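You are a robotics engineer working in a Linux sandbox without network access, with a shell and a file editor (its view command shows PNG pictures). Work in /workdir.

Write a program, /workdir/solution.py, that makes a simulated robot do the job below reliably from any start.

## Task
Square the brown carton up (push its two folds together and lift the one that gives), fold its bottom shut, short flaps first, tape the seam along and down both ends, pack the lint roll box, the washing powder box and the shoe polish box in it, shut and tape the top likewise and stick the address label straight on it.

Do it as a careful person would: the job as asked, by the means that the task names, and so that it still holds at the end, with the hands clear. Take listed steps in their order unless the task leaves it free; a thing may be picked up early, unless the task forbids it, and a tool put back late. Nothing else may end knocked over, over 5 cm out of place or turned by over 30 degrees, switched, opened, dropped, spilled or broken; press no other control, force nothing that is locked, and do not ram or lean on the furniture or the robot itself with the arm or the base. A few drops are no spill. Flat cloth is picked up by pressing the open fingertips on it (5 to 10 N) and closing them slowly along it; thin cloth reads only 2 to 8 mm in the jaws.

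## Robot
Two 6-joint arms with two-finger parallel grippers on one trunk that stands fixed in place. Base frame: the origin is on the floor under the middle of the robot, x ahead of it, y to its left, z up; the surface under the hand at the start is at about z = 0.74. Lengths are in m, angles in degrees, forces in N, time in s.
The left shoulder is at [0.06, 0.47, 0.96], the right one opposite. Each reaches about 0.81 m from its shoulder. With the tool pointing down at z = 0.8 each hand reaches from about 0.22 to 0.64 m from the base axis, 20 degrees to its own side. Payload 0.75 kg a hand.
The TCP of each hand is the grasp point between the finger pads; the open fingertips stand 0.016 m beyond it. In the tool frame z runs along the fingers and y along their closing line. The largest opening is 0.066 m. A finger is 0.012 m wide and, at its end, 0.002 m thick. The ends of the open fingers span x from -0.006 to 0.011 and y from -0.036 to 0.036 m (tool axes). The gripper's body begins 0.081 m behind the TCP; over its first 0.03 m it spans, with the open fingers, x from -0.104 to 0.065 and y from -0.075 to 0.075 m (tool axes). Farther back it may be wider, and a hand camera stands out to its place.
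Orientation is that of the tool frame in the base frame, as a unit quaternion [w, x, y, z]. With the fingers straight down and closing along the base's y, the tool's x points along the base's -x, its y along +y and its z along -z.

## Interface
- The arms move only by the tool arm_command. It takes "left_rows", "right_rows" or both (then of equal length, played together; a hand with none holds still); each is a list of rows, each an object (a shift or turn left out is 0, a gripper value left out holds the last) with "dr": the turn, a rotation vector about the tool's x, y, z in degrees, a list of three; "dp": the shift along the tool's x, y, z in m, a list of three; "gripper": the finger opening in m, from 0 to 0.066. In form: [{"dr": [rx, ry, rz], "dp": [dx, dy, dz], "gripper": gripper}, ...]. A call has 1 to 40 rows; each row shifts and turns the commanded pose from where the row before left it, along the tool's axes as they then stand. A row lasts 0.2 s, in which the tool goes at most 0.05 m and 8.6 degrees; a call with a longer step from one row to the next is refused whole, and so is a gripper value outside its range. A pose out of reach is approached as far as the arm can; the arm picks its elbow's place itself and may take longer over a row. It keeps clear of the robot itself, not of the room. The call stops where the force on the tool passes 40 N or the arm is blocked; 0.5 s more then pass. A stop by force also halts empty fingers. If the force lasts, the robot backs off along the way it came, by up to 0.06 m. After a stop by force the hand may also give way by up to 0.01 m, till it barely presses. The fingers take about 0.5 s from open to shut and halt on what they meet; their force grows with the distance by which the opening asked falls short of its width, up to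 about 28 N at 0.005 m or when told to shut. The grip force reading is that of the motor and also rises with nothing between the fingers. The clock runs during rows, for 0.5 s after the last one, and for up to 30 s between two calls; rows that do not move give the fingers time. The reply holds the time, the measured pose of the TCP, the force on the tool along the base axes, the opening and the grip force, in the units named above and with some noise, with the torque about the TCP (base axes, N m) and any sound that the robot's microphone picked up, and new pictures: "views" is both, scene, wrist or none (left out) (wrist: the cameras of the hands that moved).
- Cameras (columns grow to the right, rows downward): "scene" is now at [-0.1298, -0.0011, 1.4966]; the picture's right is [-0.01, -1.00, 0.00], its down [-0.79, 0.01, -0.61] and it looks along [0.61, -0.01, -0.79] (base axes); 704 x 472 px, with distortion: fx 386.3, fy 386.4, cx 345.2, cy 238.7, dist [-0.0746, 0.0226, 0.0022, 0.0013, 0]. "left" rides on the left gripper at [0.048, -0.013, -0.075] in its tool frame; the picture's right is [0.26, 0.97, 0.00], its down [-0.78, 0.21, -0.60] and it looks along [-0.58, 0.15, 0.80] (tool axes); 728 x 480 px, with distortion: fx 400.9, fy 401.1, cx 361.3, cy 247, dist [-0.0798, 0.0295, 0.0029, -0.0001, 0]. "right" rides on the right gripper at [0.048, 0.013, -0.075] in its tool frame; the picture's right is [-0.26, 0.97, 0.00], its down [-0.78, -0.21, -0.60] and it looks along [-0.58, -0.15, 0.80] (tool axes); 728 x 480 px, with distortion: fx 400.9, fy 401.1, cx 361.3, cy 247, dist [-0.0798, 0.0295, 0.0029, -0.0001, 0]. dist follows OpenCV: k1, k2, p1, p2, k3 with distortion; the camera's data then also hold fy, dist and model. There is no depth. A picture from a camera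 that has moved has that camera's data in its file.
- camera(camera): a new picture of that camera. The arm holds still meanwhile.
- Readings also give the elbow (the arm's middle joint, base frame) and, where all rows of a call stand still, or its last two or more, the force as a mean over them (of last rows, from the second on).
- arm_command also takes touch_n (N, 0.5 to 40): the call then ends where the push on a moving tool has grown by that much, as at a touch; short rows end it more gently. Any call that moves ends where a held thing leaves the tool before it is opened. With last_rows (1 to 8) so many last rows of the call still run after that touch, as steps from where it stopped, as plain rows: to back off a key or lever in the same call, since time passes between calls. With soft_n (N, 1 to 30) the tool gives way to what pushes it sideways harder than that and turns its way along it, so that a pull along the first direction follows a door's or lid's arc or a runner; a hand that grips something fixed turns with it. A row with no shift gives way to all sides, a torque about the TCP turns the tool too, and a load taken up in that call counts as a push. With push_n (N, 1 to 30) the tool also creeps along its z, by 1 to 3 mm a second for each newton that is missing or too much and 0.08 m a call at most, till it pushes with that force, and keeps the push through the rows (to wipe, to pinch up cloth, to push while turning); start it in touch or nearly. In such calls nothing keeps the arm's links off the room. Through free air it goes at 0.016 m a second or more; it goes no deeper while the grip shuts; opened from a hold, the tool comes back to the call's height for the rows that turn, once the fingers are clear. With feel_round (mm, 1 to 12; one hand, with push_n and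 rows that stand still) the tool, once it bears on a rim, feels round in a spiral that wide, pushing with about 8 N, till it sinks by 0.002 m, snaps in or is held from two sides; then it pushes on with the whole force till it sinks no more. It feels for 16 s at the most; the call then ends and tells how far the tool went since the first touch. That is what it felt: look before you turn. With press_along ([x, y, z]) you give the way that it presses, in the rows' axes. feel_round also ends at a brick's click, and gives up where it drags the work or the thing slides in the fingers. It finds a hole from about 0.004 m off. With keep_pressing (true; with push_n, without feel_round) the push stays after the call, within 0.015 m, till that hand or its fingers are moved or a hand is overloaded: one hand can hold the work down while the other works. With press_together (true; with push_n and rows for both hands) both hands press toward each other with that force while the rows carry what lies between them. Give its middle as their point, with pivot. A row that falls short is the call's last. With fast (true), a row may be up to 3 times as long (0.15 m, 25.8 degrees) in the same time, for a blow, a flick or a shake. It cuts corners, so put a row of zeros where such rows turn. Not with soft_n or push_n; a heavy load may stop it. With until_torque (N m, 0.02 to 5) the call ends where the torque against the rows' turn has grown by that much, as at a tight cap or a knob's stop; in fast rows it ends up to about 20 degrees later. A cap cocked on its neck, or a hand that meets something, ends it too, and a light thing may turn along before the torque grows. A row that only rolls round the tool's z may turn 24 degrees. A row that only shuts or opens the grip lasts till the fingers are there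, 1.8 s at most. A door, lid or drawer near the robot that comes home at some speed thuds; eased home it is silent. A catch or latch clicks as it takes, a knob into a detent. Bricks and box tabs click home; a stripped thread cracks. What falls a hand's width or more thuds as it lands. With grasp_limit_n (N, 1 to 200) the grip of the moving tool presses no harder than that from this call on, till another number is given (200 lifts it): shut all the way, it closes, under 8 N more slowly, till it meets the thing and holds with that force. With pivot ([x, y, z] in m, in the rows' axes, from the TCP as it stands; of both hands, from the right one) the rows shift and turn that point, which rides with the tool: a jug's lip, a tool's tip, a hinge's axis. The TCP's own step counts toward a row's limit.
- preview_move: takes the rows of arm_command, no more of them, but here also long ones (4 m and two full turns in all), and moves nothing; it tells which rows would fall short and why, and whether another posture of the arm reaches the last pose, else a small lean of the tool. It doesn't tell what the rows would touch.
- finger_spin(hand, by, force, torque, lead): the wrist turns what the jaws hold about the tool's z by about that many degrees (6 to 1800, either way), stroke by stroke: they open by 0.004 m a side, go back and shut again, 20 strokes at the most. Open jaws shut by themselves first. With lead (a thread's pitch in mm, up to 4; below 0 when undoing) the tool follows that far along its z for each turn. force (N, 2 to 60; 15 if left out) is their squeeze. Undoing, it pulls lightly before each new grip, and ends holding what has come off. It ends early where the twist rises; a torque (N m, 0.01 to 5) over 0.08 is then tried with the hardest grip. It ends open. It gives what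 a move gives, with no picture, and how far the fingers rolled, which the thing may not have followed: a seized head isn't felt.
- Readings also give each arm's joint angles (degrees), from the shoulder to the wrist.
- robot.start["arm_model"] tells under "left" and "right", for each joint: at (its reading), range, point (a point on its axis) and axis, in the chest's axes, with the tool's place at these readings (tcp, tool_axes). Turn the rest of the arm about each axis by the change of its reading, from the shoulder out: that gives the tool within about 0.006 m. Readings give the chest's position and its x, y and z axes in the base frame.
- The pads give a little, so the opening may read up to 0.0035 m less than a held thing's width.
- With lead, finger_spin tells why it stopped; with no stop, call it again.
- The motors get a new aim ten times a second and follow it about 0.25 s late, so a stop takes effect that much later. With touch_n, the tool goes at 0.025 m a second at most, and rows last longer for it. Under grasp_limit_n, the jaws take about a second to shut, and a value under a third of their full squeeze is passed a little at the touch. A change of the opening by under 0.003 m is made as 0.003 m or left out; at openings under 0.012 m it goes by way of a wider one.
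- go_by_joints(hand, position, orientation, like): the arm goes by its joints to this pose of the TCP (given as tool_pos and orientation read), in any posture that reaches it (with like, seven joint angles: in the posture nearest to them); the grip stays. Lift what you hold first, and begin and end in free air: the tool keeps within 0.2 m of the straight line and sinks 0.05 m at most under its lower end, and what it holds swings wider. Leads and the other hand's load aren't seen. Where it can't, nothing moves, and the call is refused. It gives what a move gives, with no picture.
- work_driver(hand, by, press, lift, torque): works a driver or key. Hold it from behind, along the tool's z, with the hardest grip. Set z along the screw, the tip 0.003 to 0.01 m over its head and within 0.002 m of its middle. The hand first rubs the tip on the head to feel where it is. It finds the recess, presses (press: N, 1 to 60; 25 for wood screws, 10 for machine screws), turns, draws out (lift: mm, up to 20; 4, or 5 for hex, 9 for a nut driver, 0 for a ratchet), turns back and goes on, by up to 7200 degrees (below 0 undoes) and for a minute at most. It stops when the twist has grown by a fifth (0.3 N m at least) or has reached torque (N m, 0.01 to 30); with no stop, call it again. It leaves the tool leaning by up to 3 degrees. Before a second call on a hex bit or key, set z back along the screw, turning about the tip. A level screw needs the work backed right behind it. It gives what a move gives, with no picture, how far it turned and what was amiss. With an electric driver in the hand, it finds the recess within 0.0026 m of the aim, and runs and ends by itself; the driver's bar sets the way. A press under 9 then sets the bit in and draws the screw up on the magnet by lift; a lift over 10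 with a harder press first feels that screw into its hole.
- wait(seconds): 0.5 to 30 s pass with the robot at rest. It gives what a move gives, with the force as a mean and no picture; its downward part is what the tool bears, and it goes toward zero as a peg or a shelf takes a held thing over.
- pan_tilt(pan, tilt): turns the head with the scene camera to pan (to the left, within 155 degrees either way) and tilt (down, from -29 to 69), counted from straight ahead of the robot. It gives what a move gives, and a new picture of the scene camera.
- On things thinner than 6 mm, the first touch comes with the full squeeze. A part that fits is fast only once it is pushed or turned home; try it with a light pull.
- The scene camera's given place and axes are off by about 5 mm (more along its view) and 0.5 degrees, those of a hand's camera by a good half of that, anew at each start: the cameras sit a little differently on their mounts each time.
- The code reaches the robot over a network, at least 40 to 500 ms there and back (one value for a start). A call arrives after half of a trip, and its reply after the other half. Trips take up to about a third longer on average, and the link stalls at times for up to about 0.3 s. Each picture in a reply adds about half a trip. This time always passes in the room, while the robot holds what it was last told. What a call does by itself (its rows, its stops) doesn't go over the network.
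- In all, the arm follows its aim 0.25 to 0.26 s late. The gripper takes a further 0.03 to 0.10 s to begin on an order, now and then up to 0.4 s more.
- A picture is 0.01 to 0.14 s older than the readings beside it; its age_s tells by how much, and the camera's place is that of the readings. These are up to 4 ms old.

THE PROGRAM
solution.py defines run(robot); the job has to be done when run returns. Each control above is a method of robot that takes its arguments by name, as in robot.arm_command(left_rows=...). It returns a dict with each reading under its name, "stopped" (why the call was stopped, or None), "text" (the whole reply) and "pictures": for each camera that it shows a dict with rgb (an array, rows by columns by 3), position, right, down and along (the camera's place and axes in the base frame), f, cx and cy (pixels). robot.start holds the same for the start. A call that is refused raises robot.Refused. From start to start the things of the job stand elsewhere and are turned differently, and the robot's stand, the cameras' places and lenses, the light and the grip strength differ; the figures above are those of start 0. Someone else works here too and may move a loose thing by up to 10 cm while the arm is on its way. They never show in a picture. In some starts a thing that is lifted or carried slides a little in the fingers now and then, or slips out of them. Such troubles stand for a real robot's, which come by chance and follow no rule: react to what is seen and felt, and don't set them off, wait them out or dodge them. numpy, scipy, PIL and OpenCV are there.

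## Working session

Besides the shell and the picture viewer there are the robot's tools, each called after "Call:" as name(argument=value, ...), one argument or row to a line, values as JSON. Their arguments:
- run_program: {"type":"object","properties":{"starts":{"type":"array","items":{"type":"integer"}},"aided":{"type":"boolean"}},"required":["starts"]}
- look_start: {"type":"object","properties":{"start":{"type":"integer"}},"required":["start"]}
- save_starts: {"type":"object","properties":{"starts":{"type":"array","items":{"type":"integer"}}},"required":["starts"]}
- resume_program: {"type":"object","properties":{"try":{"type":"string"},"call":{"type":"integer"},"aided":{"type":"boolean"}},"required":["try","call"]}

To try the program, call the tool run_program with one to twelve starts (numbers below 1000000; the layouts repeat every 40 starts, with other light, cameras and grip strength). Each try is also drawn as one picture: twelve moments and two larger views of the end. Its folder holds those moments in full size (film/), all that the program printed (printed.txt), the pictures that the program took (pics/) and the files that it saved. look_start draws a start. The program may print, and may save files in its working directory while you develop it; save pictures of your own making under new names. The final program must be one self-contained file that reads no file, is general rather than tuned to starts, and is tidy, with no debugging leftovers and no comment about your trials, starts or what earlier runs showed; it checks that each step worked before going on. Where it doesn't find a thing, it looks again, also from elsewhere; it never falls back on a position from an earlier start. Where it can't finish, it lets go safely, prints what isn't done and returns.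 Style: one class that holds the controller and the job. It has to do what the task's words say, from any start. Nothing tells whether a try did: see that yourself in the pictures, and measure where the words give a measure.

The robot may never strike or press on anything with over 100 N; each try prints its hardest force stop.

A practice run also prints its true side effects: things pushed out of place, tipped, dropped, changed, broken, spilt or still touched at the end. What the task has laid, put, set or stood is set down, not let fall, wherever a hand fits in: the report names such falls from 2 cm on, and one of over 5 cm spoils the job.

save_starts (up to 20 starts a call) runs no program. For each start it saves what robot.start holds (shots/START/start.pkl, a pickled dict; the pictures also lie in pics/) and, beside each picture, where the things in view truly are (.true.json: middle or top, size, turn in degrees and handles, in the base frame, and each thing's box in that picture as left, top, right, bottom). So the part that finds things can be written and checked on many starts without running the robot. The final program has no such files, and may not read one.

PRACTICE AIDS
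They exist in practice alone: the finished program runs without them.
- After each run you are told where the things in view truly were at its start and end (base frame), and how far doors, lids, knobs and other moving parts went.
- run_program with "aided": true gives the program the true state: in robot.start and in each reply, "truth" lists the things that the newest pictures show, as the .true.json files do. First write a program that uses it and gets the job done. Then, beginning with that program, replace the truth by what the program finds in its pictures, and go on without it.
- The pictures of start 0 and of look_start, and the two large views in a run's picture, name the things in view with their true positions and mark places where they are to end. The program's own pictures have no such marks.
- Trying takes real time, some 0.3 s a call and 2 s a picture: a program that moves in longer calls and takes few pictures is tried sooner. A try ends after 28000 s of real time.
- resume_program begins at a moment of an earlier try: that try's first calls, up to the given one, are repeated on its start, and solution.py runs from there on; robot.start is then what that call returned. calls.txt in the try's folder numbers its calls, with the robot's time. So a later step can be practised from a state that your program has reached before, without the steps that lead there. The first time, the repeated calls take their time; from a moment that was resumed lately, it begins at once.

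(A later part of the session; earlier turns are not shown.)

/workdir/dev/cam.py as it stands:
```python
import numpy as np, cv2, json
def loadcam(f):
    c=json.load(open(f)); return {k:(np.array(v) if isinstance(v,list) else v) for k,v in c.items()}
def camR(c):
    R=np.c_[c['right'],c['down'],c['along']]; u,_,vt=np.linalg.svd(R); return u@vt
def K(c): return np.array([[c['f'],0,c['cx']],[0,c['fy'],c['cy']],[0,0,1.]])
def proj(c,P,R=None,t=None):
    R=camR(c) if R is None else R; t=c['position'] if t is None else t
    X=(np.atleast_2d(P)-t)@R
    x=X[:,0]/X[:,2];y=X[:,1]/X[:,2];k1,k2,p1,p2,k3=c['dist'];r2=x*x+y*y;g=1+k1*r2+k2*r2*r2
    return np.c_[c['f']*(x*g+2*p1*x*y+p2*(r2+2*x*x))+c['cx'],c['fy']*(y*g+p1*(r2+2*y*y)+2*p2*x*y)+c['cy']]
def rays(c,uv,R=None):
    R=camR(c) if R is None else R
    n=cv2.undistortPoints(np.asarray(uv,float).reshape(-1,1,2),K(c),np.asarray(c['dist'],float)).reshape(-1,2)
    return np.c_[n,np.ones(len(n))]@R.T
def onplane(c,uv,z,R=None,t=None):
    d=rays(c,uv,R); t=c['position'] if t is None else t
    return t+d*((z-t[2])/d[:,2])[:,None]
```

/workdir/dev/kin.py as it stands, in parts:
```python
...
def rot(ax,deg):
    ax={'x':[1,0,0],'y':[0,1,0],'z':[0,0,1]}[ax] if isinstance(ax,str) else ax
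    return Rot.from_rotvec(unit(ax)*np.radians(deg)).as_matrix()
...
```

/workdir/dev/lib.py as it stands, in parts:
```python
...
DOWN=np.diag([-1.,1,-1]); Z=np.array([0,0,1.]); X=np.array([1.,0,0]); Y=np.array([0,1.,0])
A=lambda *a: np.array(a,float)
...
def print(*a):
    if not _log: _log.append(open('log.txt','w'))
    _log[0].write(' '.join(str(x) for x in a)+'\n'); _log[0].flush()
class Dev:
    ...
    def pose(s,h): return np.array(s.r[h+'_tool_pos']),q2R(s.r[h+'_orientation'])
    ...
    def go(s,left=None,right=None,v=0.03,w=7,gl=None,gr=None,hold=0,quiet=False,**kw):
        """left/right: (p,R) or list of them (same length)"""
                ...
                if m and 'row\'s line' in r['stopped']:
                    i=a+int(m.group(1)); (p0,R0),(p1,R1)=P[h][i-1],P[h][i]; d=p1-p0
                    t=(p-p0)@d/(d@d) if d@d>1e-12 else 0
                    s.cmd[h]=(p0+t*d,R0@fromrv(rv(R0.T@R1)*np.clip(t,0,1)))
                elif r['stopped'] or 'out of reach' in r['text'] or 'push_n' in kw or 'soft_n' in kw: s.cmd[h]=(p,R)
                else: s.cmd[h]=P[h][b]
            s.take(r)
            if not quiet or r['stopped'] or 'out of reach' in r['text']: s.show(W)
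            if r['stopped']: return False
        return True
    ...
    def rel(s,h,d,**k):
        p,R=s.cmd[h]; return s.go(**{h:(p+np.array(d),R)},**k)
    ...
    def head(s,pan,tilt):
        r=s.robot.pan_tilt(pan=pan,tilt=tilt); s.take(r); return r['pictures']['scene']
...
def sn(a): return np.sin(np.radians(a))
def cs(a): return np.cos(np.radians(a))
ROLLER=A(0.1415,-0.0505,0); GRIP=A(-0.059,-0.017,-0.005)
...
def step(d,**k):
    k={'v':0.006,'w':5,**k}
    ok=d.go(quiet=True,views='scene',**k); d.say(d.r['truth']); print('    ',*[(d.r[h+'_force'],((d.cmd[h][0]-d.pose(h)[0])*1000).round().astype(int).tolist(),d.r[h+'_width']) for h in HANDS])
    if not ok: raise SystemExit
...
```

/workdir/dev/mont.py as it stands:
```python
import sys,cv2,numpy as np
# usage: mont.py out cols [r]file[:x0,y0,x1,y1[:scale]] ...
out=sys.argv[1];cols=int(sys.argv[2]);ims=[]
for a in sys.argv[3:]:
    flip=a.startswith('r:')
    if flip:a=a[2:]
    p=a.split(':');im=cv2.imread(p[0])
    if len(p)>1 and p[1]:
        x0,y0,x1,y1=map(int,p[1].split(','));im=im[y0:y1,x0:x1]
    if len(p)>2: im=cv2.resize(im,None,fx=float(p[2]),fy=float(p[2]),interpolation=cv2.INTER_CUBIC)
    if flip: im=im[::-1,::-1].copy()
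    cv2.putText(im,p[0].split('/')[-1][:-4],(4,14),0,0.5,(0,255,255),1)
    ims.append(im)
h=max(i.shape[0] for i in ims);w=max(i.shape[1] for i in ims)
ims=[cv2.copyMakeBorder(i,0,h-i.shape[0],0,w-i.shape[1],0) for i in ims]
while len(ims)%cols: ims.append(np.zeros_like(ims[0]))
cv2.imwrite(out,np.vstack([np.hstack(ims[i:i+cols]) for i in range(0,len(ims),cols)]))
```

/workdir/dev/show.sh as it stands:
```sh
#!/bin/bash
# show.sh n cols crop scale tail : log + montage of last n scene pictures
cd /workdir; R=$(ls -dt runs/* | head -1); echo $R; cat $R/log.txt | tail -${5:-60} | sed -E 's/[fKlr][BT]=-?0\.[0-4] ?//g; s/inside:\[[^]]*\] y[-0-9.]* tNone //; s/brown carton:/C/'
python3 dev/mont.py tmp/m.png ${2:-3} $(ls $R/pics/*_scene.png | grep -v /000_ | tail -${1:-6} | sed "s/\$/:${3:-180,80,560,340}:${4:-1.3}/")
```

Call:
resume_program(
  try="055_start0",
  call=184,
  aided=true,
)

```text
start 0: the program ran to its end; ended at 343 s after 13 calls; force stops 0; side effects: post carton back bottom is still touched; post carton front bottom is still touched; post gun is still touched; picture: runs/056_start0/film.png
truly, at the start (base frame, m): brown carton middle [0.405, 0.005, 0.742], turned -90.0 degrees; lint roll box middle [0.595, 0.079, 0.763], turned 138.0 degrees; brown carton inside top [0.36, 0.005, 0.818], turned -90.0 degrees; washing powder box middle [0.629, -0.098, 0.76], turned 10.0 degrees; shoe polish box middle [0.6, -0.205, 0.758], turned -177.0 degrees; address label middle [0.55, 0.22, 0.815], turned -90.0 degrees; brown carton back bottom flap middle [0.316, -0.145, 0.751], turned to 0.0 degrees (shut 90.0, open 0.0); brown carton back wall middle [0.405, -0.145, 0.751], turned to 178.0 degrees (shut 90.0, open 0.0); brown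 carton left bottom flap middle [0.32, 0.04, 0.748], turned to 0.0 degrees (shut 90.0, open 0.0); brown carton front bottom flap middle [0.316, 0.005, 0.742], turned to 0.0 degrees (shut 90.0, open 0.0); brown carton back top flap middle [0.494, -0.145, 0.751], turned to 0.0 degrees (shut 90.0, open 0.0); brown carton left wall middle [0.405, 0.04, 0.748], turned to 2.0 degrees (shut 90.0, open 0.0); brown carton left top flap middle [0.49, 0.04, 0.748], turned to 0.0 degrees (shut 90.0, open 0.0); brown carton front top flap middle [0.494, 0.005, 0.742], turned to 0.0 degrees (shut 90.0, open 0.0); label feeder middle [0.576, 0.22, 0.777], turned -90.0 degrees; red tape gun middle [0.444, -0.403, 0.769], turned 5.0 degrees
truly, at the end (base frame, m): brown carton middle [0.208, 0.017, 0.862], turned -86.0 degrees; lint roll box middle [0.595, 0.079, 0.763], turned 138.0 degrees; brown carton inside top [0.283, 0.023, 0.909], turned -86.0 degrees; washing powder box middle [0.629, -0.098, 0.76], turned 10.0 degrees; shoe polish box middle [0.6, -0.205, 0.758], turned -177.0 degrees; address label middle [0.55, 0.22, 0.815], turned -90.0 degrees; brown carton left bottom flap middle [0.277, 0.094, 0.905], turned to 98.5 degrees (shut 90.0, open 0.0); brown carton back bottom flap middle [0.322, 0.02, 0.919], turned to 85.7 degrees (shut 90.0, open 0.0); brown carton front bottom flap middle [0.244, 0.02, 0.916], turned to 86.3 degrees (shut 90.0, open 0.0); brown carton left wall middle [0.277, 0.132, 0.864], turned to 87.9 degrees (shut 90.0, open 0.0); brown carton back wall middle [0.361, 0.023, 0.867], turned to 92.1 degrees (shut 90.0, open 0.0); brown carton right bottom flap middle [0.289, -0.053, 0.912], turned to 89.6 degrees (shut 90.0, open 0.0); red tape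 gun middle [0.256, -0.083, 1.044], turned 146.0 degrees; brown carton right wall middle [0.292, -0.092, 0.865], turned to 87.9 degrees (shut 90.0, open 0.0); brown carton front top flap middle [0.21, 0.017, 0.773], turned to -0.4 degrees (shut 90.0, open 0.0); brown carton right top flap middle [0.295, -0.092, 0.78], turned to -0.2 degrees (shut 90.0, open 0.0)
truly, parts that move: brown carton back bottom flap turns from 90 (shut) to 0 (open) degrees: 0 at the start, 0 to 85.7 on the way, 85.7 at the end; brown carton back wall turns from 90 (shut) to 0 (open) degrees: 178 at the start, 91.3 to 178 on the way, 92.1 at the end; brown carton left bottom flap turns from 90 (shut) to 0 (open) degrees: 0 at the start, 0 to 99.1 on the way, 98.5 at the end; brown carton front bottom flap turns from 90 (shut) to 0 (open) degrees: 0 at the start, 0 to 90.5 on the way, 86.3 at the end; brown carton back top flap turns from 90 (shut) to 0 (open) degrees: 0 at the start, 0 to 0 on the way, 0 at the end; brown carton left wall turns from 90 (shut) to 0 (open) degrees: 2 at the start, 2 to 88.7 on the way, 87.9 at the end; brown carton left top flap turns from 90 (shut) to 0 (open) degrees: 0 at the start, 0 to 1.8 on the way, 1.3 at the end; brown carton front top flap turns from 90 (shut) to 0 (open) degrees: 0 at the start, -0.4 to 9.7 on the way, -0.4 at the end
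```

```bash
cd /workdir; dev/show.sh 12 4 200,60,540,340 1.1 60 | cut -c1-260
```

```text
runs/056_start0
branch right [   2.  -16.  104. -145.  -93.    1.] [  47.    5.   72. -162.  -85.   45.] margin 12 minq4 74.0
jgo right [20. -2. 86. -3. 87. 15.] [   2.  -16.  104. -145.  -93.    1.]
#187 T KB=85.4 Kw=91.3 C[0.207, 0.017, 0.862] y-87.0 t88 fB=86.2 lB=98.5 lw=88.7 rB=89.5 red tape gun:[0.278, -0.264, 0.973] y134.0 t78 rw=88.7
     ([0.4, 0.3, 8.5], [-8, 4, -22], 0.049) ([0.4, -0.6, -1.7], [0, 3, 1], 0.021)
#188 T KB=85.4 Kw=91.3 C[0.207, 0.017, 0.862] y-87.0 t88 fB=86.2 lB=98.5 lw=88.7 rB=89.5 red tape gun:[0.271, -0.238, 0.969] y134.0 t78 rw=88.7
     ([1.1, -0.3, 9.5], [-8, 4, -22], 0.049) ([-3.8, -1.7, -5.5], [3, 3, 6], 0.021)
#189 T KB=85.5 Kw=91.3 C[0.207, 0.017, 0.862] y-87.0 t88 fB=86.2 lB=98.5 lw=88.7 rB=89.5 red tape gun:[0.27, -0.225, 0.97] y134.0 t77 rw=88.7
     ([0.8, -0.1, 9.3], [-8, 4, -22], 0.049) ([-3.5, -2.1, -5.8], [3, 4, 6], 0.021)
#190 T KB=85.5 Kw=91.5 C[0.207, 0.017, 0.862] y-87.0 t88 fB=86.2 lB=98.5 lw=88.5 rB=89.5 red tape gun:[0.268, -0.214, 0.969] y135.0 t77 rw=88.5
     ([0.1, -0.2, 9.7], [-8, 4, -22], 0.049) ([-4.6, -3.8, -5.2], [5, 4, 7], 0.021)
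#191 T KB=85.6 Kw=92.1 C[0.208, 0.017, 0.862] y-86.0 t88 fB=86.2 lB=98.5 lw=87.9 rB=89.6 red tape gun:[0.27, -0.216, 0.987] y135.0 t77 rw=87.9
     ([0.2, -0.6, 9.9], [-8, 4, -22], 0.049) ([-2.3, -0.2, -6.7], [2, 1, 9], 0.021)
#192 T KB=85.6 Kw=92.1 C[0.208, 0.017, 0.862] y-86.0 t88 fB=86.2 lB=98.5 lw=87.9 rB=89.6 red tape gun:[0.271, -0.216, 1.007] y135.0 t77 rw=87.9
     ([0.5, -0.5, 10.0], [-8, 4, -22], 0.049) ([-0.9, 0.5, -7.2], [1, 1, 10], 0.021)
#193 T KB=85.6 Kw=92.1 C[0.208, 0.017, 0.862] y-86.0 t88 fB=86.2 lB=98.5 lw=87.9 rB=89.6 red tape gun:[0.27, -0.211, 1.022] y135.0 t77 rw=87.9
     ([0.9, -0.3, 8.5], [-8, 4, -22], 0.049) ([-1.8, -0.3, -7.3], [1, 2, 10], 0.021)
#194 T KB=85.6 Kw=92.1 C[0.208, 0.017, 0.862] y-86.0 t88 fB=86.2 lB=98.5 lw=87.9 rB=89.6 red tape gun:[0.266, -0.18, 1.033] y138.0 t75
     ([0.6, -0.7, 9.5], [-8, 4, -22], 0.049) ([-4.2, -2.6, -7.4], [1, 2, 7], 0.021)
#195 T KB=85.6 Kw=92.1 C[0.208, 0.017, 0.862] y-86.0 t88 fB=86.2 lB=98.5 lw=87.9 rB=89.6 red tape gun:[0.263, -0.141, 1.043] y145.0 t73
     ([0.4, -0.3, 9.6], [-8, 4, -22], 0.049) ([-4.7, -4.1, -7.7], [0, 3, 6], 0.021)
#196 T KB=85.6 Kw=92.1 C[0.208, 0.017, 0.862] y-86.0 t88 fB=86.3 lB=98.5 lw=87.9 rB=89.6 red tape gun:[0.259, -0.113, 1.045] y146.0 t72
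     ([1.8, -0.4, 8.9], [-8, 4, -22], 0.049) ([-4.1, -4.5, -6.7], [1, 4, 5], 0.021)
#197 T KB=85.7 Kw=92.1 C[0.208, 0.017, 0.862] y-86.0 t88 fB=86.3 lB=98.5 lw=87.9 rB=89.6 red tape gun:[0.256, -0.083, 1.044] y146.0 t72
     ([2.2, -0.9, 9.0], [-8, 4, -22], 0.049) ([-3.4, -5.5, -7.6], [2, 3, 6], 0.021)
time: 342.8
left_tool_pos: [0.2863, 0.0807, 0.9392]
left_orientation: [0.3, 0.635, 0.662, -0.261]
left_force: [2.2, -0.9, 9.0]
left_moment: [-0.02, 0.01, -0.04]
left_width: 0.049
left_finger_force: 0.6
left_joint angles: [48.9, 4.5, 0.0, 122.0, 65.1, 28.0, -91.5]
left_elbow: [0.1141, 0.4069, 1.2539]
right_tool_pos: [0.311, -0.1028, 1.1343]
right_orientation: [-0.209, 0.977, 0.034, -0.008]
right_force: [-3.4, -5.5, -7.6]
right_moment: [-0.16, -0.21, 0.12]
right_width: 0.021
right_finger_force: 28.1
right_joint angles: [48.0, 6.1, 0.0, 71.5, -162.8, -85.3, 45.2]
right_elbow: [0.121, -0.402, 1.2519]
right joints allow a turn about the tool's z of: [120.0, -220.0]
chest position: [0.0001, 0.0001, 0.9599]
chest axes: [[1.0, 0.0, 0.0001], [0.0, 1.0, 0.0], [-0.0001, 0.0, 1.0]]
head pan, tilt: [-9.9, 55.0]
stops so far: 4, the hardest at 58 N
['brown carton', 'lint roll box', 'brown carton inside', 'washing powder box', 'shoe polish box', 'address label', 'brown carton left bottom flap', 'brown carton back bottom flap', 'brown carton front bottom flap', 'brown carton left wall', 'brown carton back 
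```

View /workdir/tmp/m.png

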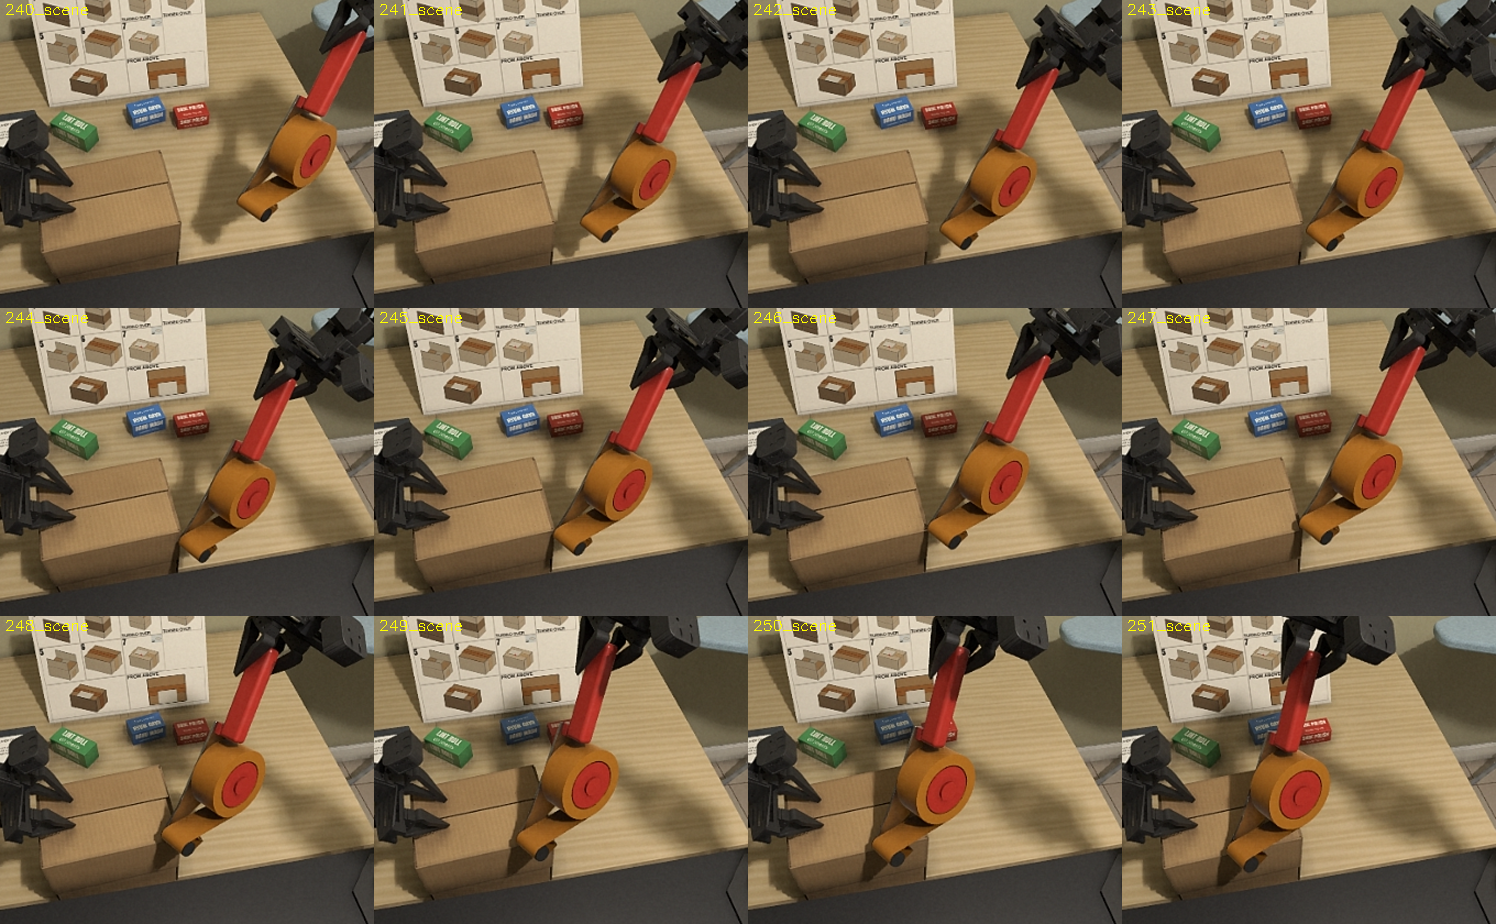

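```bash
cd /workdir; cat >> dev/lib.py <<'E'
def guninhand(d):
    g=d.truth['red tape gun']; p,R=d.pose('right'); v=R.T@(np.array(g['centre'])-g['handles'][0])
    sw=np.degrees(np.arctan2(v[0],v[2])); ln=np.degrees(np.arcsin(v[1]/np.linalg.norm(v)))-10.25
    M=rot('x',-ln)@rot('y',sw)@np.c_[Z,Y,-X]; o=R.T@(np.array(g['centre'])-p)
    print('   gun swing',round(sw,1),'lean',round(ln,1),'roller',p+R@(o+M@ROLLER),'in tool',o+M@ROLLER)
    return o,M
def gunat(held,p,u,b,side=0):
    """roller at p, travel direction u (horizontal), handle leaning back by b"""
    o,M=held; gx=-Z*cs(b)+u*sn(b); gy=-u*cs(b)-Z*sn(b); G=rot(u,side)@np.c_[gx,gy,np.cross(gx,gy)]; R=G@M.T
    return np.array(p)-R@(o+M@ROLLER),R
E
cat > solution.py <<'E'
import sys; sys.path.insert(0,'/workdir/dev')
from lib import *
def run(robot):
    d=Dev(robot,('056_start0',187)); d.v['say']=()
    c=A(0.283,0.02,0.917); a=rot('z',3)@Y; H=guninhand(d)
    G=lambda s,z,b: gunat(H,c+a*s+Z*z,a,b)
    step(d,right=G(-0.15,-0.05,35),v=0.015); H=guninhand(d)
    for s,z,b in ((-0.125,-0.05,35),(-0.112,-0.05,35),(-0.10,-0.05,35),(-0.105,-0.03,35),(-0.105,-0.01,35),(-0.1,0.005,35),(-0.08,0.002,30),(-0.05,0,25),(-0.02,0,25),(0.01,0,25)): step(d,right=G(s,z,b)); guninhand(d)
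    print([t['name'] for t in d.r['truth']][10:])
E
```

```text
(no output)
```

Call:
resume_program(
  try="056_start0",
  call=187,
  aided=true,
)

```text
start 0: the program ran to its end; ended at 343 s after 11 calls; force stops 0; side effects: post carton back bottom is still touched; post carton front bottom is still touched; post gun is still touched; picture: runs/057_start0/film.png
truly, at the start (base frame, m): brown carton middle [0.405, 0.005, 0.742], turned -90.0 degrees; lint roll box middle [0.595, 0.079, 0.763], turned 138.0 degrees; brown carton inside top [0.36, 0.005, 0.818], turned -90.0 degrees; washing powder box middle [0.629, -0.098, 0.76], turned 10.0 degrees; shoe polish box middle [0.6, -0.205, 0.758], turned -177.0 degrees; address label middle [0.55, 0.22, 0.815], turned -90.0 degrees; brown carton back bottom flap middle [0.316, -0.145, 0.751], turned to 0.0 degrees (shut 90.0, open 0.0); brown carton back wall middle [0.405, -0.145, 0.751], turned to 178.0 degrees (shut 90.0, open 0.0); brown carton left bottom flap middle [0.32, 0.04, 0.748], turned to 0.0 degrees (shut 90.0, open 0.0); brown carton front bottom flap middle [0.316, 0.005, 0.742], turned to 0.0 degrees (shut 90.0, open 0.0); brown carton back top flap middle [0.494, -0.145, 0.751], turned to 0.0 degrees (shut 90.0, open 0.0); brown carton left wall middle [0.405, 0.04, 0.748], turned to 2.0 degrees (shut 90.0, open 0.0); brown carton left top flap middle [0.49, 0.04, 0.748], turned to 0.0 degrees (shut 90.0, open 0.0); brown carton front top flap middle [0.494, 0.005, 0.742], turned to 0.0 degrees (shut 90.0, open 0.0); label feeder middle [0.576, 0.22, 0.777], turned -90.0 degrees; red tape gun middle [0.444, -0.403, 0.769], turned 5.0 degrees
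truly, at the end (base frame, m): brown carton middle [0.205, 0.094, 0.862], turned -92.0 degrees; lint roll box middle [0.595, 0.079, 0.763], turned 138.0 degrees; brown carton inside top [0.28, 0.091, 0.909], turned -92.0 degrees; washing powder box middle [0.629, -0.098, 0.76], turned 10.0 degrees; shoe polish box middle [0.6, -0.205, 0.758], turned -177.0 degrees; address label middle [0.55, 0.22, 0.815], turned -90.0 degrees; brown carton back bottom flap middle [0.318, 0.083, 0.918], turned to 86.5 degrees (shut 90.0, open 0.0); brown carton front bottom flap middle [0.242, 0.093, 0.916], turned to 86.8 degrees (shut 90.0, open 0.0); brown carton right bottom flap middle [0.279, 0.014, 0.911], turned to 89.6 degrees (shut 90.0, open 0.0); brown carton left bottom flap middle [0.282, 0.162, 0.905], turned to 98.4 degrees (shut 90.0, open 0.0); brown carton back wall middle [0.358, 0.082, 0.866], turned to 92.6 degrees (shut 90.0, open 0.0); brown carton right wall middle [0.277, -0.024, 0.864], turned to 87.4 degrees (shut 90.0, open 0.0); red tape gun middle [0.286, -0.146, 1.014], turned 106.0 degrees; brown carton back top flap middle [0.361, 0.082, 0.778], turned to -0.2 degrees (shut 90.0, open 0.0); brown carton front top flap middle [0.207, 0.094, 0.773], turned to -0.4 degrees (shut 90.0, open 0.0); brown carton right top flap middle [0.28, -0.025, 0.779], turned to -1.5 degrees (shut 90.0, open 0.0)
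truly, parts that move: brown carton back bottom flap turns from 90 (shut) to 0 (open) degrees: 0 at the start, 0 to 86.5 on the way, 86.5 at the end; brown carton back wall turns from 90 (shut) to 0 (open) degrees: 178 at the start, 92.6 to 178 on the way, 92.6 at the end; brown carton left bottom flap turns from 90 (shut) to 0 (open) degrees: 0 at the start, 0 to 98.5 on the way, 98.4 at the end; brown carton front bottom flap turns from 90 (shut) to 0 (open) degrees: 0 at the start, 0 to 86.8 on the way, 86.8 at the end; brown carton back top flap turns from 90 (shut) to 0 (open) degrees: 0 at the start, -0.2 to 0 on the way, -0.2 at the end; brown carton left wall turns from 90 (shut) to 0 (open) degrees: 2 at the start, 2 to 88.7 on the way, 87.4 at the end; brown carton left top flap turns from 90 (shut) to 0 (open) degrees: 0 at the start, 0 to 0 on the way, 0 at the end; brown carton front top flap turns from 90 (shut) to 0 (open) degrees: 0 at the start, -0.4 to 0 on the way, -0.4 at the end
```

```bash
cd /workdir; dev/show.sh 12 4 200,60,540,340 1.1 60 | cut -c1-260
```

```text
runs/057_start0
   gun swing -22.0 lean 1.6 roller [ 0.2174 -0.1546  0.8898] in tool [-0.0968 -0.0278  0.2283]
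#188 T KB=85.5 C[0.207, 0.017, 0.862] y-87.0 t88 fB=86.2 lB=98.5 lw=88.7 rB=89.5 rw=88.7
     ([0.2, -1.0, 9.2], [-8, 4, -22], 0.049) ([4.5, 0.5, -2.7], [0, 1, 6], 0.021)
   gun swing -22.5 lean 1.3 roller [ 0.2863 -0.1305  0.8572] in tool [-0.0979 -0.0288  0.2309]
#189 T KB=85.5 C[0.207, 0.017, 0.862] y-87.0 t88 fB=86.2 lB=98.5 lw=88.7 rB=89.5 rw=88.7
     ([1.8, -0.4, 9.2], [-8, 4, -22], 0.049) ([-2.4, -1.8, -5.7], [4, 2, 9], 0.021)
   gun swing -22.3 lean 1.6 roller [ 0.2808 -0.1093  0.856 ] in tool [-0.0979 -0.0292  0.2312]
#190 T KB=85.5 C[0.206, 0.02, 0.862] y-87.0 t88 fB=86.2 lB=98.5 lw=87.4 rB=89.6 rT=-1.0 rw=87.4
     ([0.4, 0.3, 8.3], [-8, 4, -22], 0.049) ([-2.7, -5.6, -5.7], [2, 6, 11], 0.021)
   gun swing -22.9 lean 1.1 roller [ 0.2802 -0.1037  0.8513] in tool [-0.1002 -0.0303  0.2302]
#191 T KB=85.7 C[0.204, 0.036, 0.862] y-89.0 t88 fB=86.3 lB=98.5 lw=87.4 rB=89.6 rw=87.4
     ([1.1, -0.3, 9.2], [-8, 4, -22], 0.049) ([-3.9, -5.7, -6.0], [4, 5, 10], 0.021)
   gun swing -23.3 lean 1.6 roller [ 0.2746 -0.0916  0.8503] in tool [-0.1025 -0.029   0.2298]
#192 T KB=85.7 C[0.204, 0.036, 0.862] y-89.0 t88 fB=86.3 lB=98.5 lw=87.4 rB=89.6 rw=87.4
     ([0.6, -1.0, 9.6], [-8, 4, -22], 0.049) ([1.9, 0.4, -7.8], [3, 2, 15], 0.021)
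   gun swing -23.2 lean 1.9 roller [ 0.2747 -0.0925  0.8665] in tool [-0.1023 -0.029   0.2299]
#193 T KB=85.7 C[0.204, 0.036, 0.862] y-89.0 t88 fB=86.3 lB=98.5 lw=87.4 rB=89.6 rw=87.4
     ([0.4, -1.2, 9.2], [-8, 4, -22], 0.049) ([0.4, -1.4, -8.4], [2, 1, 15], 0.021)
   gun swing -22.8 lean 1.2 roller [ 0.2766 -0.0907  0.8874] in tool [-0.1015 -0.0313  0.23  ]
#194 T KB=85.7 C[0.204, 0.036, 0.862] y-89.0 t88 fB=86.3 lB=98.5 lw=87.4 rB=89.6 rw=87.4
     ([0.8, -0.3, 9.6], [-8, 4, -22], 0.049) ([-0.8, -3.4, -7.2], [0, 5, 13], 0.021)
   gun swing -23.5 lean 1.5 roller [ 0.2782 -0.0916  0.9023] in tool [-0.1043 -0.0302  0.2292]
#195 T KB=86.1 C[0.203, 0.059, 0.862] y-91.0 t88 fB=86.6 lB=98.4 rB=89.6 rw=87.4
     ([1.0, 0.9, 9.8], [-8, 4, -21], 0.049) ([-3.7, -5.1, -6.9], [0, 6, 10], 0.021)
   gun swing -24.2 lean 0.9 roller [ 0.2735 -0.0711  0.9044] in tool [-0.1087 -0.0326  0.227 ]
#196 r [ 0.2974 -0.2003  1.1135] lag [0. 0. 0.] [0. 0. 0.] F [-3.5, -4.1, -7.0] w 0.021 q [  47  -22  109 -176  -58   46]
     ['right hand out of reach, approached as far as the arm can: row 5 (row 5: joint 4 at its end (1 is at the shoulder); short by 0.007 m and 1.0 degrees)']
#196 T KB=86.2 C[0.203, 0.074, 0.862] y-91.0 t88 fB=86.7 lB=98.4 rB=89.6 rw=87.4
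     ([0.9, -1.5, 9.6], [-8, 4, -21], 0.049) ([-3.5, -4.1, -7.0], [0, 0, 0], 0.021)
   gun swing -24.6 lean 1.0 roller [ 0.2705 -0.0575  0.9049] in tool [-0.1111 -0.0323  0.2264]
#197 r [ 0.3005 -0.1915  1.1152] lag [0. 0. 0.] [0. 0. 0.] F [-2.5, -7.0, -6.8] w 0.021 q [  47  -20  107 -176  -58   46]
     ['right hand out of reach, approached as far as the arm can: row 3 (row 3: joint 4 at its end (1 is at the shoulder); short by 0.007 m and 1.0 degrees)']
#197 T KB=86.4 C[0.204, 0.082, 0.862] y-92.0 t88 fB=86.8 lB=98.4 rB=89.6 rT=-1.5 rw=87.4
     ([1.1, 0.0, 8.3], [-8, 4, -21], 0.049) ([-2.5, -7.0, -6.8], [0, 0, 0], 0.021)
   gun swing -24.1 lean 0.7 roller [ 0.2721 -0.0496  0.9069] in tool [-0.1099 -0.0331  0.2262]
#198 r [ 0.3016 -0.1809  1.1185] lag [0. 0. 0.] [0. 0. 0.] F [-3.4, -5.9, -7.2] w 0.021 q [  48  -18  105 -176  -59   48]
     ['right hand out of reach, approached as far as the arm can: row 3 (row 3: joint 4 at its end (1 is at the shoulder); short by 0.007 m and 1.0 degrees)']
#198 T KB=86.5 C[0.205, 0.094, 0.862] y-92.0 t88 fB=86.8 lB=98.4 rB=89.6 rT=-1.5 rw=87.4
     ([1.2, 0.1, 9.2], [-8, 4, -21], 0.049) ([-3.4, -5.9, -7.2], [0, 0, 0], 0.021)
   gun swing -24.3 lean 1.3 roller [ 0.2708 -0.0385  0.9101] in tool [-0.1108 -0.0309  0.2268]
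['brown carton right wall', 'red tape gun', 'brown carton front top flap', 'brown carton right top flap', 'label feeder']
```

View /workdir/tmp/m.png

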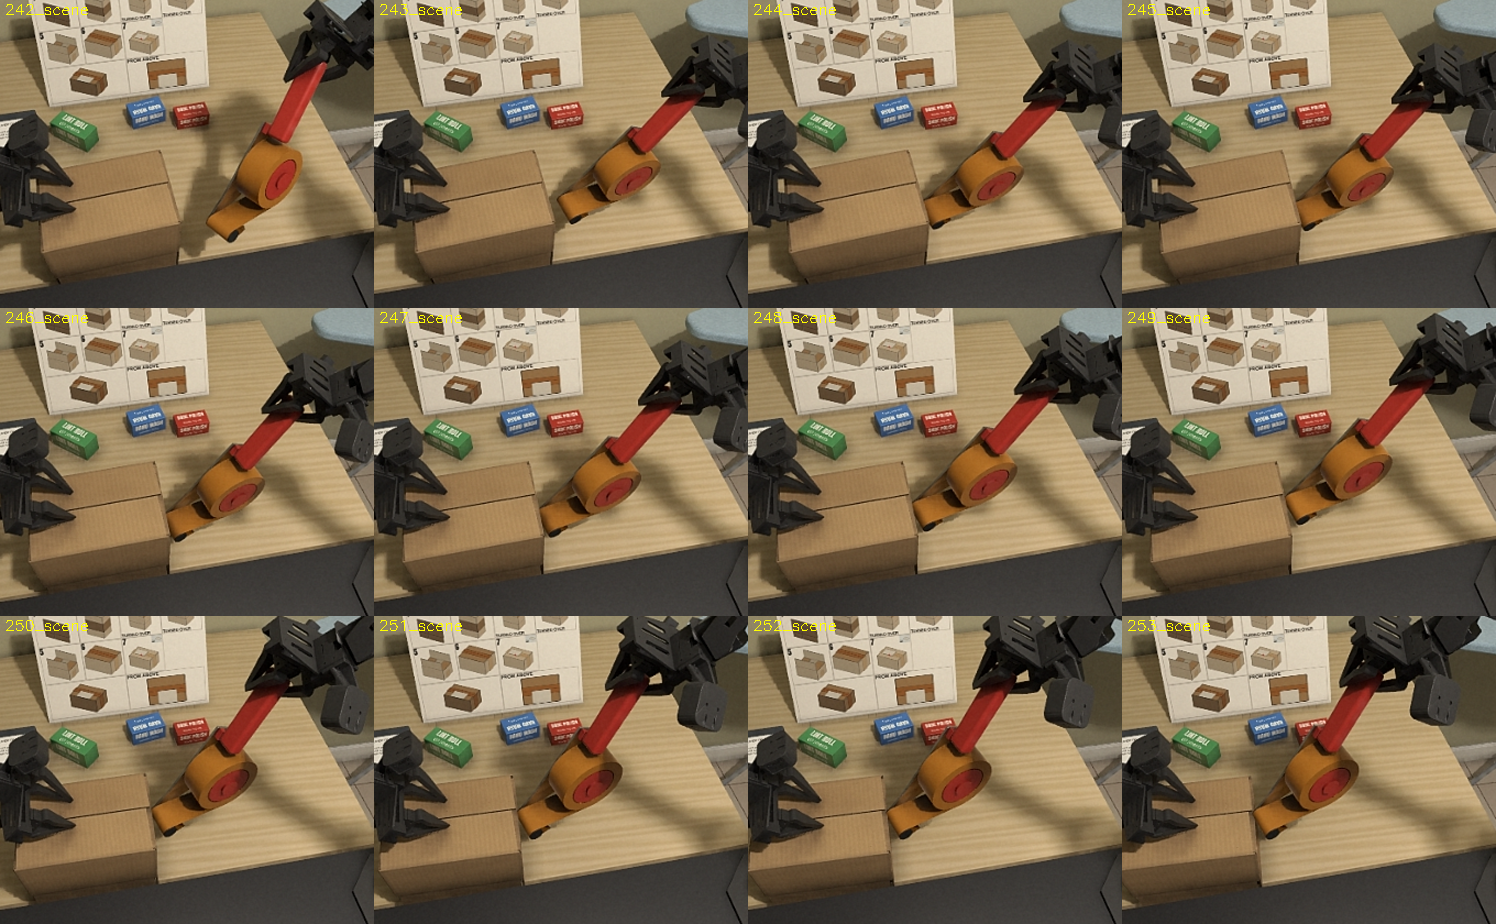

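```bash
cd /workdir; cat > solution.py <<'E'
import sys; sys.path.insert(0,'/workdir/dev')
from lib import *
def run(robot):
    d=Dev(robot,('055_start0',184)); d.v['say']=()
    c=A(0.283,0.02,0.917); a=rot('z',3)@Y; H=guninhand(d)
    d.rel('left',(0,0,-0.012))
    G=lambda s,z,b: gunat(H,c+a*s+Z*z,a,b)
    p=A(0.33,-0.27,1.15)
    d.go(right=[(p,rot('z',t)@DOWN) for t in (0,-60,-120,-177)],quiet=True)
    d.head(-10,55); H=guninhand(d)
    step(d,right=G(-0.16,0.05,20),v=0.015); H=guninhand(d)
    for s,z,b in ((-0.09,0.05,20),(-0.09,0.01,20),(-0.09,-0.005,20),(-0.09,-0.02,20),(-0.07,-0.02,20),(-0.05,-0.02,20),(-0.02,-0.02,20),(0.01,-0.02,20)): step(d,right=G(s,z,b)); guninhand(d)
    print([t['name'] for t in d.r['truth']][10:])
E
```

```text
(no output)
```

Call:
resume_program(
  try="055_start0",
  call=184,
  aided=true,
)

```text
start 0: the program ran to its end; ended at 332 s after 12 calls; force stops 0; side effects: post carton back bottom is still touched; post carton front bottom is still touched; post gun is still touched; picture: runs/058_start0/film.png
truly, at the start (base frame, m): brown carton middle [0.405, 0.005, 0.742], turned -90.0 degrees; lint roll box middle [0.595, 0.079, 0.763], turned 138.0 degrees; brown carton inside top [0.36, 0.005, 0.818], turned -90.0 degrees; washing powder box middle [0.629, -0.098, 0.76], turned 10.0 degrees; shoe polish box middle [0.6, -0.205, 0.758], turned -177.0 degrees; address label middle [0.55, 0.22, 0.815], turned -90.0 degrees; brown carton back bottom flap middle [0.316, -0.145, 0.751], turned to 0.0 degrees (shut 90.0, open 0.0); brown carton back wall middle [0.405, -0.145, 0.751], turned to 178.0 degrees (shut 90.0, open 0.0); brown carton left bottom flap middle [0.32, 0.04, 0.748],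 turned to 0.0 degrees (shut 90.0, open 0.0); brown carton front bottom flap middle [0.316, 0.005, 0.742], turned to 0.0 degrees (shut 90.0, open 0.0); brown carton back top flap middle [0.494, -0.145, 0.751], turned to 0.0 degrees (shut 90.0, open 0.0); brown carton left wall middle [0.405, 0.04, 0.748], turned to 2.0 degrees (shut 90.0, open 0.0); brown carton left top flap middle [0.49, 0.04, 0.748], turned to 0.0 degrees (shut 90.0, open 0.0); brown carton front top flap middle [0.494, 0.005, 0.742], turned to 0.0 degrees (shut 90.0, open 0.0); label feeder middle [0.576, 0.22, 0.777], turned -90.0 degrees; red tape gun middle [0.444, -0.403, 0.769], turned 5.0 degrees
truly, at the end (base frame, m): brown carton middle [0.207, 0.017, 0.862], turned -87.0 degrees; lint roll box middle [0.595, 0.079, 0.763], turned 138.0 degrees; brown carton inside top [0.282, 0.021, 0.909], turned -87.0 degrees; washing powder box middle [0.629, -0.098, 0.76], turned 10.0 degrees; shoe polish box middle [0.6, -0.205, 0.758], turned -177.0 degrees; address label middle [0.55, 0.22, 0.815], turned -90.0 degrees; brown carton left bottom flap middle [0.277, 0.093, 0.905], turned to 98.5 degrees (shut 90.0, open 0.0); brown carton back bottom flap middle [0.32, 0.02, 0.916], turned to 90.3 degrees (shut 90.0, open 0.0); brown carton front bottom flap middle [0.243, 0.019, 0.913], turned to 90.3 degrees (shut 90.0, open 0.0); brown carton left wall middle [0.277, 0.131, 0.864], turned to 88.7 degrees (shut 90.0, open 0.0); brown carton right bottom flap middle [0.287, -0.054, 0.911], turned to 90.0 degrees (shut 90.0, open 0.0); red tape gun middle [0.316, -0.298, 1.034], turned 180.0 degrees; brown carton right wall middle [0.29, -0.092, 0.864], turned to 88.7 degrees (shut 90.0, open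 0.0); brown carton front top flap middle [0.209, 0.016, 0.773], turned to -0.4 degrees (shut 90.0, open 0.0); brown carton right top flap middle [0.293, -0.092, 0.78], turned to 0.2 degrees (shut 90.0, open 0.0); label feeder middle [0.576, 0.22, 0.777], turned -90.0 degrees
truly, parts that move: brown carton back bottom flap turns from 90 (shut) to 0 (open) degrees: 0 at the start, 0 to 90.3 on the way, 90.3 at the end; brown carton back wall turns from 90 (shut) to 0 (open) degrees: 178 at the start, 178 to 178 on the way, 178 at the end; brown carton left bottom flap turns from 90 (shut) to 0 (open) degrees: 0 at the start, 0 to 98.5 on the way, 98.5 at the end; brown carton front bottom flap turns from 90 (shut) to 0 (open) degrees: 0 at the start, 0 to 90.3 on the way, 90.3 at the end; brown carton back top flap turns from 90 (shut) to 0 (open) degrees: 0 at the start, 0 to 0 on the way, 0 at the end; brown carton left wall turns from 90 (shut) to 0 (open) degrees: 2 at the start, 2 to 88.7 on the way, 88.7 at the end; brown carton left top flap turns from 90 (shut) to 0 (open) degrees: 0 at the start, 0 to 0 on the way, 0 at the end; brown carton front top flap turns from 90 (shut) to 0 (open) degrees: 0 at the start, -0.4 to 0 on the way, -0.4 at the end
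```

```bash
cd /workdir; dev/show.sh 8 4 200,60,540,340 1.1 60 | cut -c1-260
```

```text
runs/058_start0
   gun swing -3.2 lean 2.7 roller [ 0.4859 -0.3667  0.8436] in tool [-0.0266 -0.0233  0.2569]
#185 l [0.2871 0.0778 0.9347] lag [ -9.2   7.2 -29.6] [2.5 2.6 0.4] F [0.9, -0.2, 14.0] w 0.0488 q [ 49   5 122  69  27 -96]
#186 r [ 0.3292 -0.2706  1.1457] lag [0. 0. 0.] [0. 0. 0.] F [-1.4, -0.7, -7.0] w 0.0218 q [ 36  -2  76   0 106 175]
     ['right hand out of reach, approached as far as the arm can: row 27 (row 27: joint 6 at its end (1 is at the shoulder); short by 0.002 m and 3.0 degrees)']
   gun swing -6.8 lean -3.5 roller [ 0.2613 -0.2668  0.8973] in tool [-0.0464 -0.0465  0.2491]
#188 r [ 0.3305 -0.2714  1.1455] lag [0. 0. 0.] [0. 0. 0.] F [0.9, 0.3, -3.3] w 0.0218 q [ 36  -2  76   0 106 175]
     ['right hand out of reach, approached as far as the arm can: row 1 (row 1: joint 6 at its end (1 is at the shoulder); short by 0.006 m and 4.0 degrees)']
#188 T KB=90.3 C[0.207, 0.017, 0.862] y-87.0 t88 fB=90.3 lB=98.5 lw=88.7 rB=90.0 rw=88.7
     ([0.5, 0.0, 14.0], [-9, 7, -30], 0.0488) ([0.9, 0.3, -3.3], [0, 0, 0], 0.0218)
   gun swing -7.0 lean -3.3 roller [ 0.2624 -0.2677  0.8973] in tool [-0.0477 -0.0453  0.2489]
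#189 r [ 0.3307 -0.2717  1.1455] lag [0. 0. 0.] [0. 0. 0.] F [-1.7, -0.4, -5.5] w 0.0218 q [ 36  -2  76   0 106 175]
     ['right hand out of reach, approached as far as the arm can: row 1 (row 1: joint 6 at its end (1 is at the shoulder); short by 0.006 m and 2.0 degrees)']
#189 T KB=90.3 C[0.207, 0.017, 0.862] y-87.0 t88 fB=90.3 lB=98.5 lw=88.7 rB=90.0 rw=88.7
     ([0.9, 0.0, 14.3], [-9, 7, -30], 0.0488) ([-1.7, -0.4, -5.5], [0, 0, 0], 0.0218)
   gun swing -6.5 lean -2.9 roller [ 0.2649 -0.2676  0.8967] in tool [-0.0457 -0.044   0.2494]
#190 r [ 0.331  -0.2721  1.1455] lag [0. 0. 0.] [0. 0. 0.] F [-2.2, -1.2, -8.1] w 0.0218 q [ 36  -2  76   1 106 175]
     ['right hand out of reach, approached as far as the arm can: row 1 (row 1: joint 6 at its end (1 is at the shoulder); short by 0.006 m and 3.0 degrees)']
#190 T KB=90.3 C[0.207, 0.017, 0.862] y-87.0 t88 fB=90.3 lB=98.5 lw=88.7 rB=90.0 rw=88.7
     ([-0.3, -1.0, 15.2], [-9, 7, -30], 0.0488) ([-2.2, -1.2, -8.1], [0, 0, 0], 0.0218)
   gun swing -6.7 lean -3.3 roller [ 0.2627 -0.265   0.8976] in tool [-0.0465 -0.0459  0.2488]
#191 r [ 0.331  -0.2721  1.1455] lag [0. 0. 0.] [0. 0. 0.] F [-2.3, -2.0, -8.5] w 0.0218 q [ 36  -2  76   1 106 175]
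     ['right hand out of reach, approached as far as the arm can: row 1 (row 1: joint 6 at its end (1 is at the shoulder); short by 0.007 m and 3.0 degrees)']
#191 T KB=90.3 C[0.207, 0.017, 0.862] y-87.0 t88 fB=90.3 lB=98.5 lw=88.7 rB=90.0 rw=88.7
     ([0.7, -1.6, 14.9], [-9, 7, -30], 0.0488) ([-2.3, -2.0, -8.5], [0, 0, 0], 0.0218)
   gun swing -6.7 lean -3.3 roller [ 0.2627 -0.265   0.8976] in tool [-0.0465 -0.0459  0.2488]
#192 r [ 0.3307 -0.2717  1.1455] lag [0. 0. 0.] [0. 0. 0.] F [-0.1, -0.1, -4.8] w 0.0218 q [ 36  -2  76   1 106 175]
     ['right hand out of reach, approached as far as the arm can: row 1 (row 1: joint 6 at its end (1 is at the shoulder); short by 0.006 m and 2.0 degrees)']
#192 T KB=90.3 C[0.207, 0.017, 0.862] y-87.0 t88 fB=90.3 lB=98.5 lw=88.7 rB=90.0 rw=88.7
     ([1.3, -1.5, 14.9], [-9, 7, -30], 0.0488) ([-0.1, -0.1, -4.8], [0, 0, 0], 0.0218)
   gun swing -6.2 lean -3.7 roller [ 0.2629 -0.2624  0.8979] in tool [-0.0444 -0.047   0.2486]
#193 r [ 0.3316 -0.2722  1.1457] lag [0. 0. 0.] [0. 0. 0.] F [0.6, 1.9, -3.6] w 0.0218 q [ 35  -2  76   1 106 175]
     ['right hand out of reach, approached as far as the arm can: row 1 (row 1: joint 6 at its end (1 is at the shoulder); short by 0.006 m and 2.0 degrees)']
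#193 T KB=90.3 C[0.207, 0.017, 0.862] y-87.0 t88 fB=90.3 lB=98.5 lw=88.7 rB=90.0 rw=88.7
     ([0.2, -0.6, 15.3], [-9, 7, -30], 0.0488) ([0.6, 1.9, -3.6], [0, 0, 0], 0.0218)
   gun swing -6.8 lean -3.2 roller [ 0.2641 -0.2647  0.8975] in tool [-0.0466 -0.0451  0.249 ]
#194 r [ 0.3316 -0.2722  1.1457] lag [0. 0. 0.] [0. 0. 0.] F [-1.1, -0.2, -5.6] w 0.0218 q [ 35  -2  76   1 106 175]
     ['right hand out of reach, approached as far as the arm can: row 1 (row 1: joint 6 at its end (1 is at the shoulder); short by 0.006 m and 2.0 degrees)']
#194 T KB=90.3 C[0.207, 0.017, 0.862] y-87.0 t88 fB=90.3 lB=98.5 lw=88.7 rB=90.0 rw=88.7
     ([0.9, 0.0, 14.9], [-9, 7, -30], 0.0488) ([-1.1, -0.2, -5.6], [0, 0, 0], 0.0218)
   gun swing -6.8 lean -3.2 roller [ 0.2641 -0.2647  0.8975] in tool [-0.0466 -0.0451  0.249 ]
#195 r [ 0.3328 -0.2725  1.1455] lag [0. 0. 0.] [0. 0. 0.] F [-1.1, -1.4, -5.0] w 0.0218 q [ 35  -2  76   2 106 175]
     ['right hand out of reach, approached as far as the arm can: row 1 (row 1: joint 6 at its end (1 is at the shoulder); short by 0.005 m and 1.0 degrees)']
#195 T KB=90.3 C[0.207, 0.017, 0.862] y-87.0 t88 fB=90.3 lB=98.5 lw=88.7 rB=90.0 rw=88.7
     ([1.1, 0.4, 14.4], [-9, 7, -30], 0.0488) ([-1.1, -1.4, -5.0], [0, 0, 0], 0.0218)
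   gun swing -6.6 lean -3.6 roller [ 0.2629 -0.2596  0.8988] in tool [-0.0459 -0.0471  0.2482]
#196 r [ 0.3328 -0.2724  1.1455] lag [0. 0. 0.] [0. 0. 0.] F [-1.3, -0.3, -3.9] w 0.0218 q [ 35  -2  76   2 106 175]
     ['right hand out of reach, approached as far as the arm can: row 1 (row 1: joint 6 at its end (1 is at the shoulder); short by 0.005 m and 1.0 degrees)']
#196 T KB=90.3 C[0.207, 0.017, 0.862] y-87.0 t88 fB=90.3 lB=98.5 lw=88.7 rB=90.0 rw=88.7
     ([1.1, -0.1, 15.1], [-9, 7, -30], 0.0488) ([-1.3, -0.3, -3.9], [0, 0, 0], 0.0218)
   gun swing -6.6 lean -3.6 roller [ 0.2629 -0.2596  0.8988] in tool [-0.046  -0.0471  0.2482]
['brown carton right bottom flap', 'red tape gun', 'brown carton right wall', 'brown carton front top flap', 'brown carton right top flap', 'label feeder']
```

View /workdir/tmp/m.png

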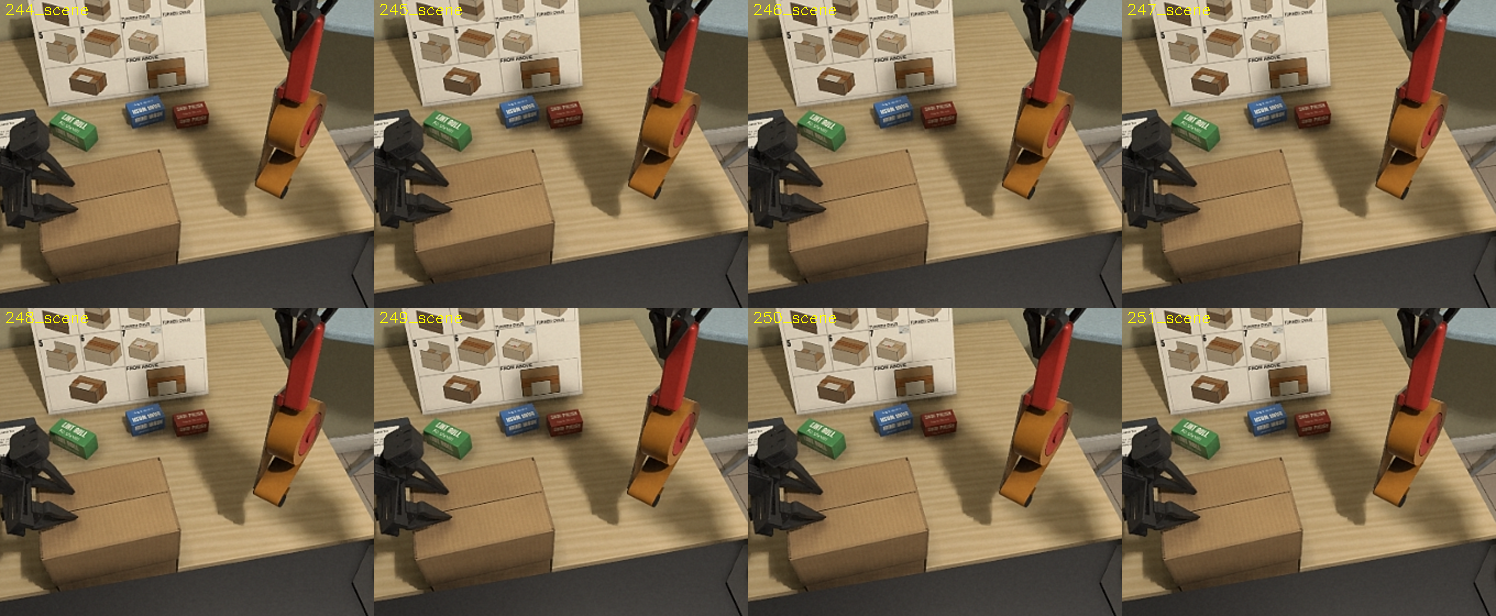

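```bash
cd /workdir; sed -i "s/            if r\['stopped'\]: return False/            if 'out of reach' in r['text']: raise SystemExit\n            if r['stopped']: return False/" dev/lib.py; sed -i 's/(0,-60,-120,-177)/(0,60,120,183)/' solution.py
```

```text
(no output)
```

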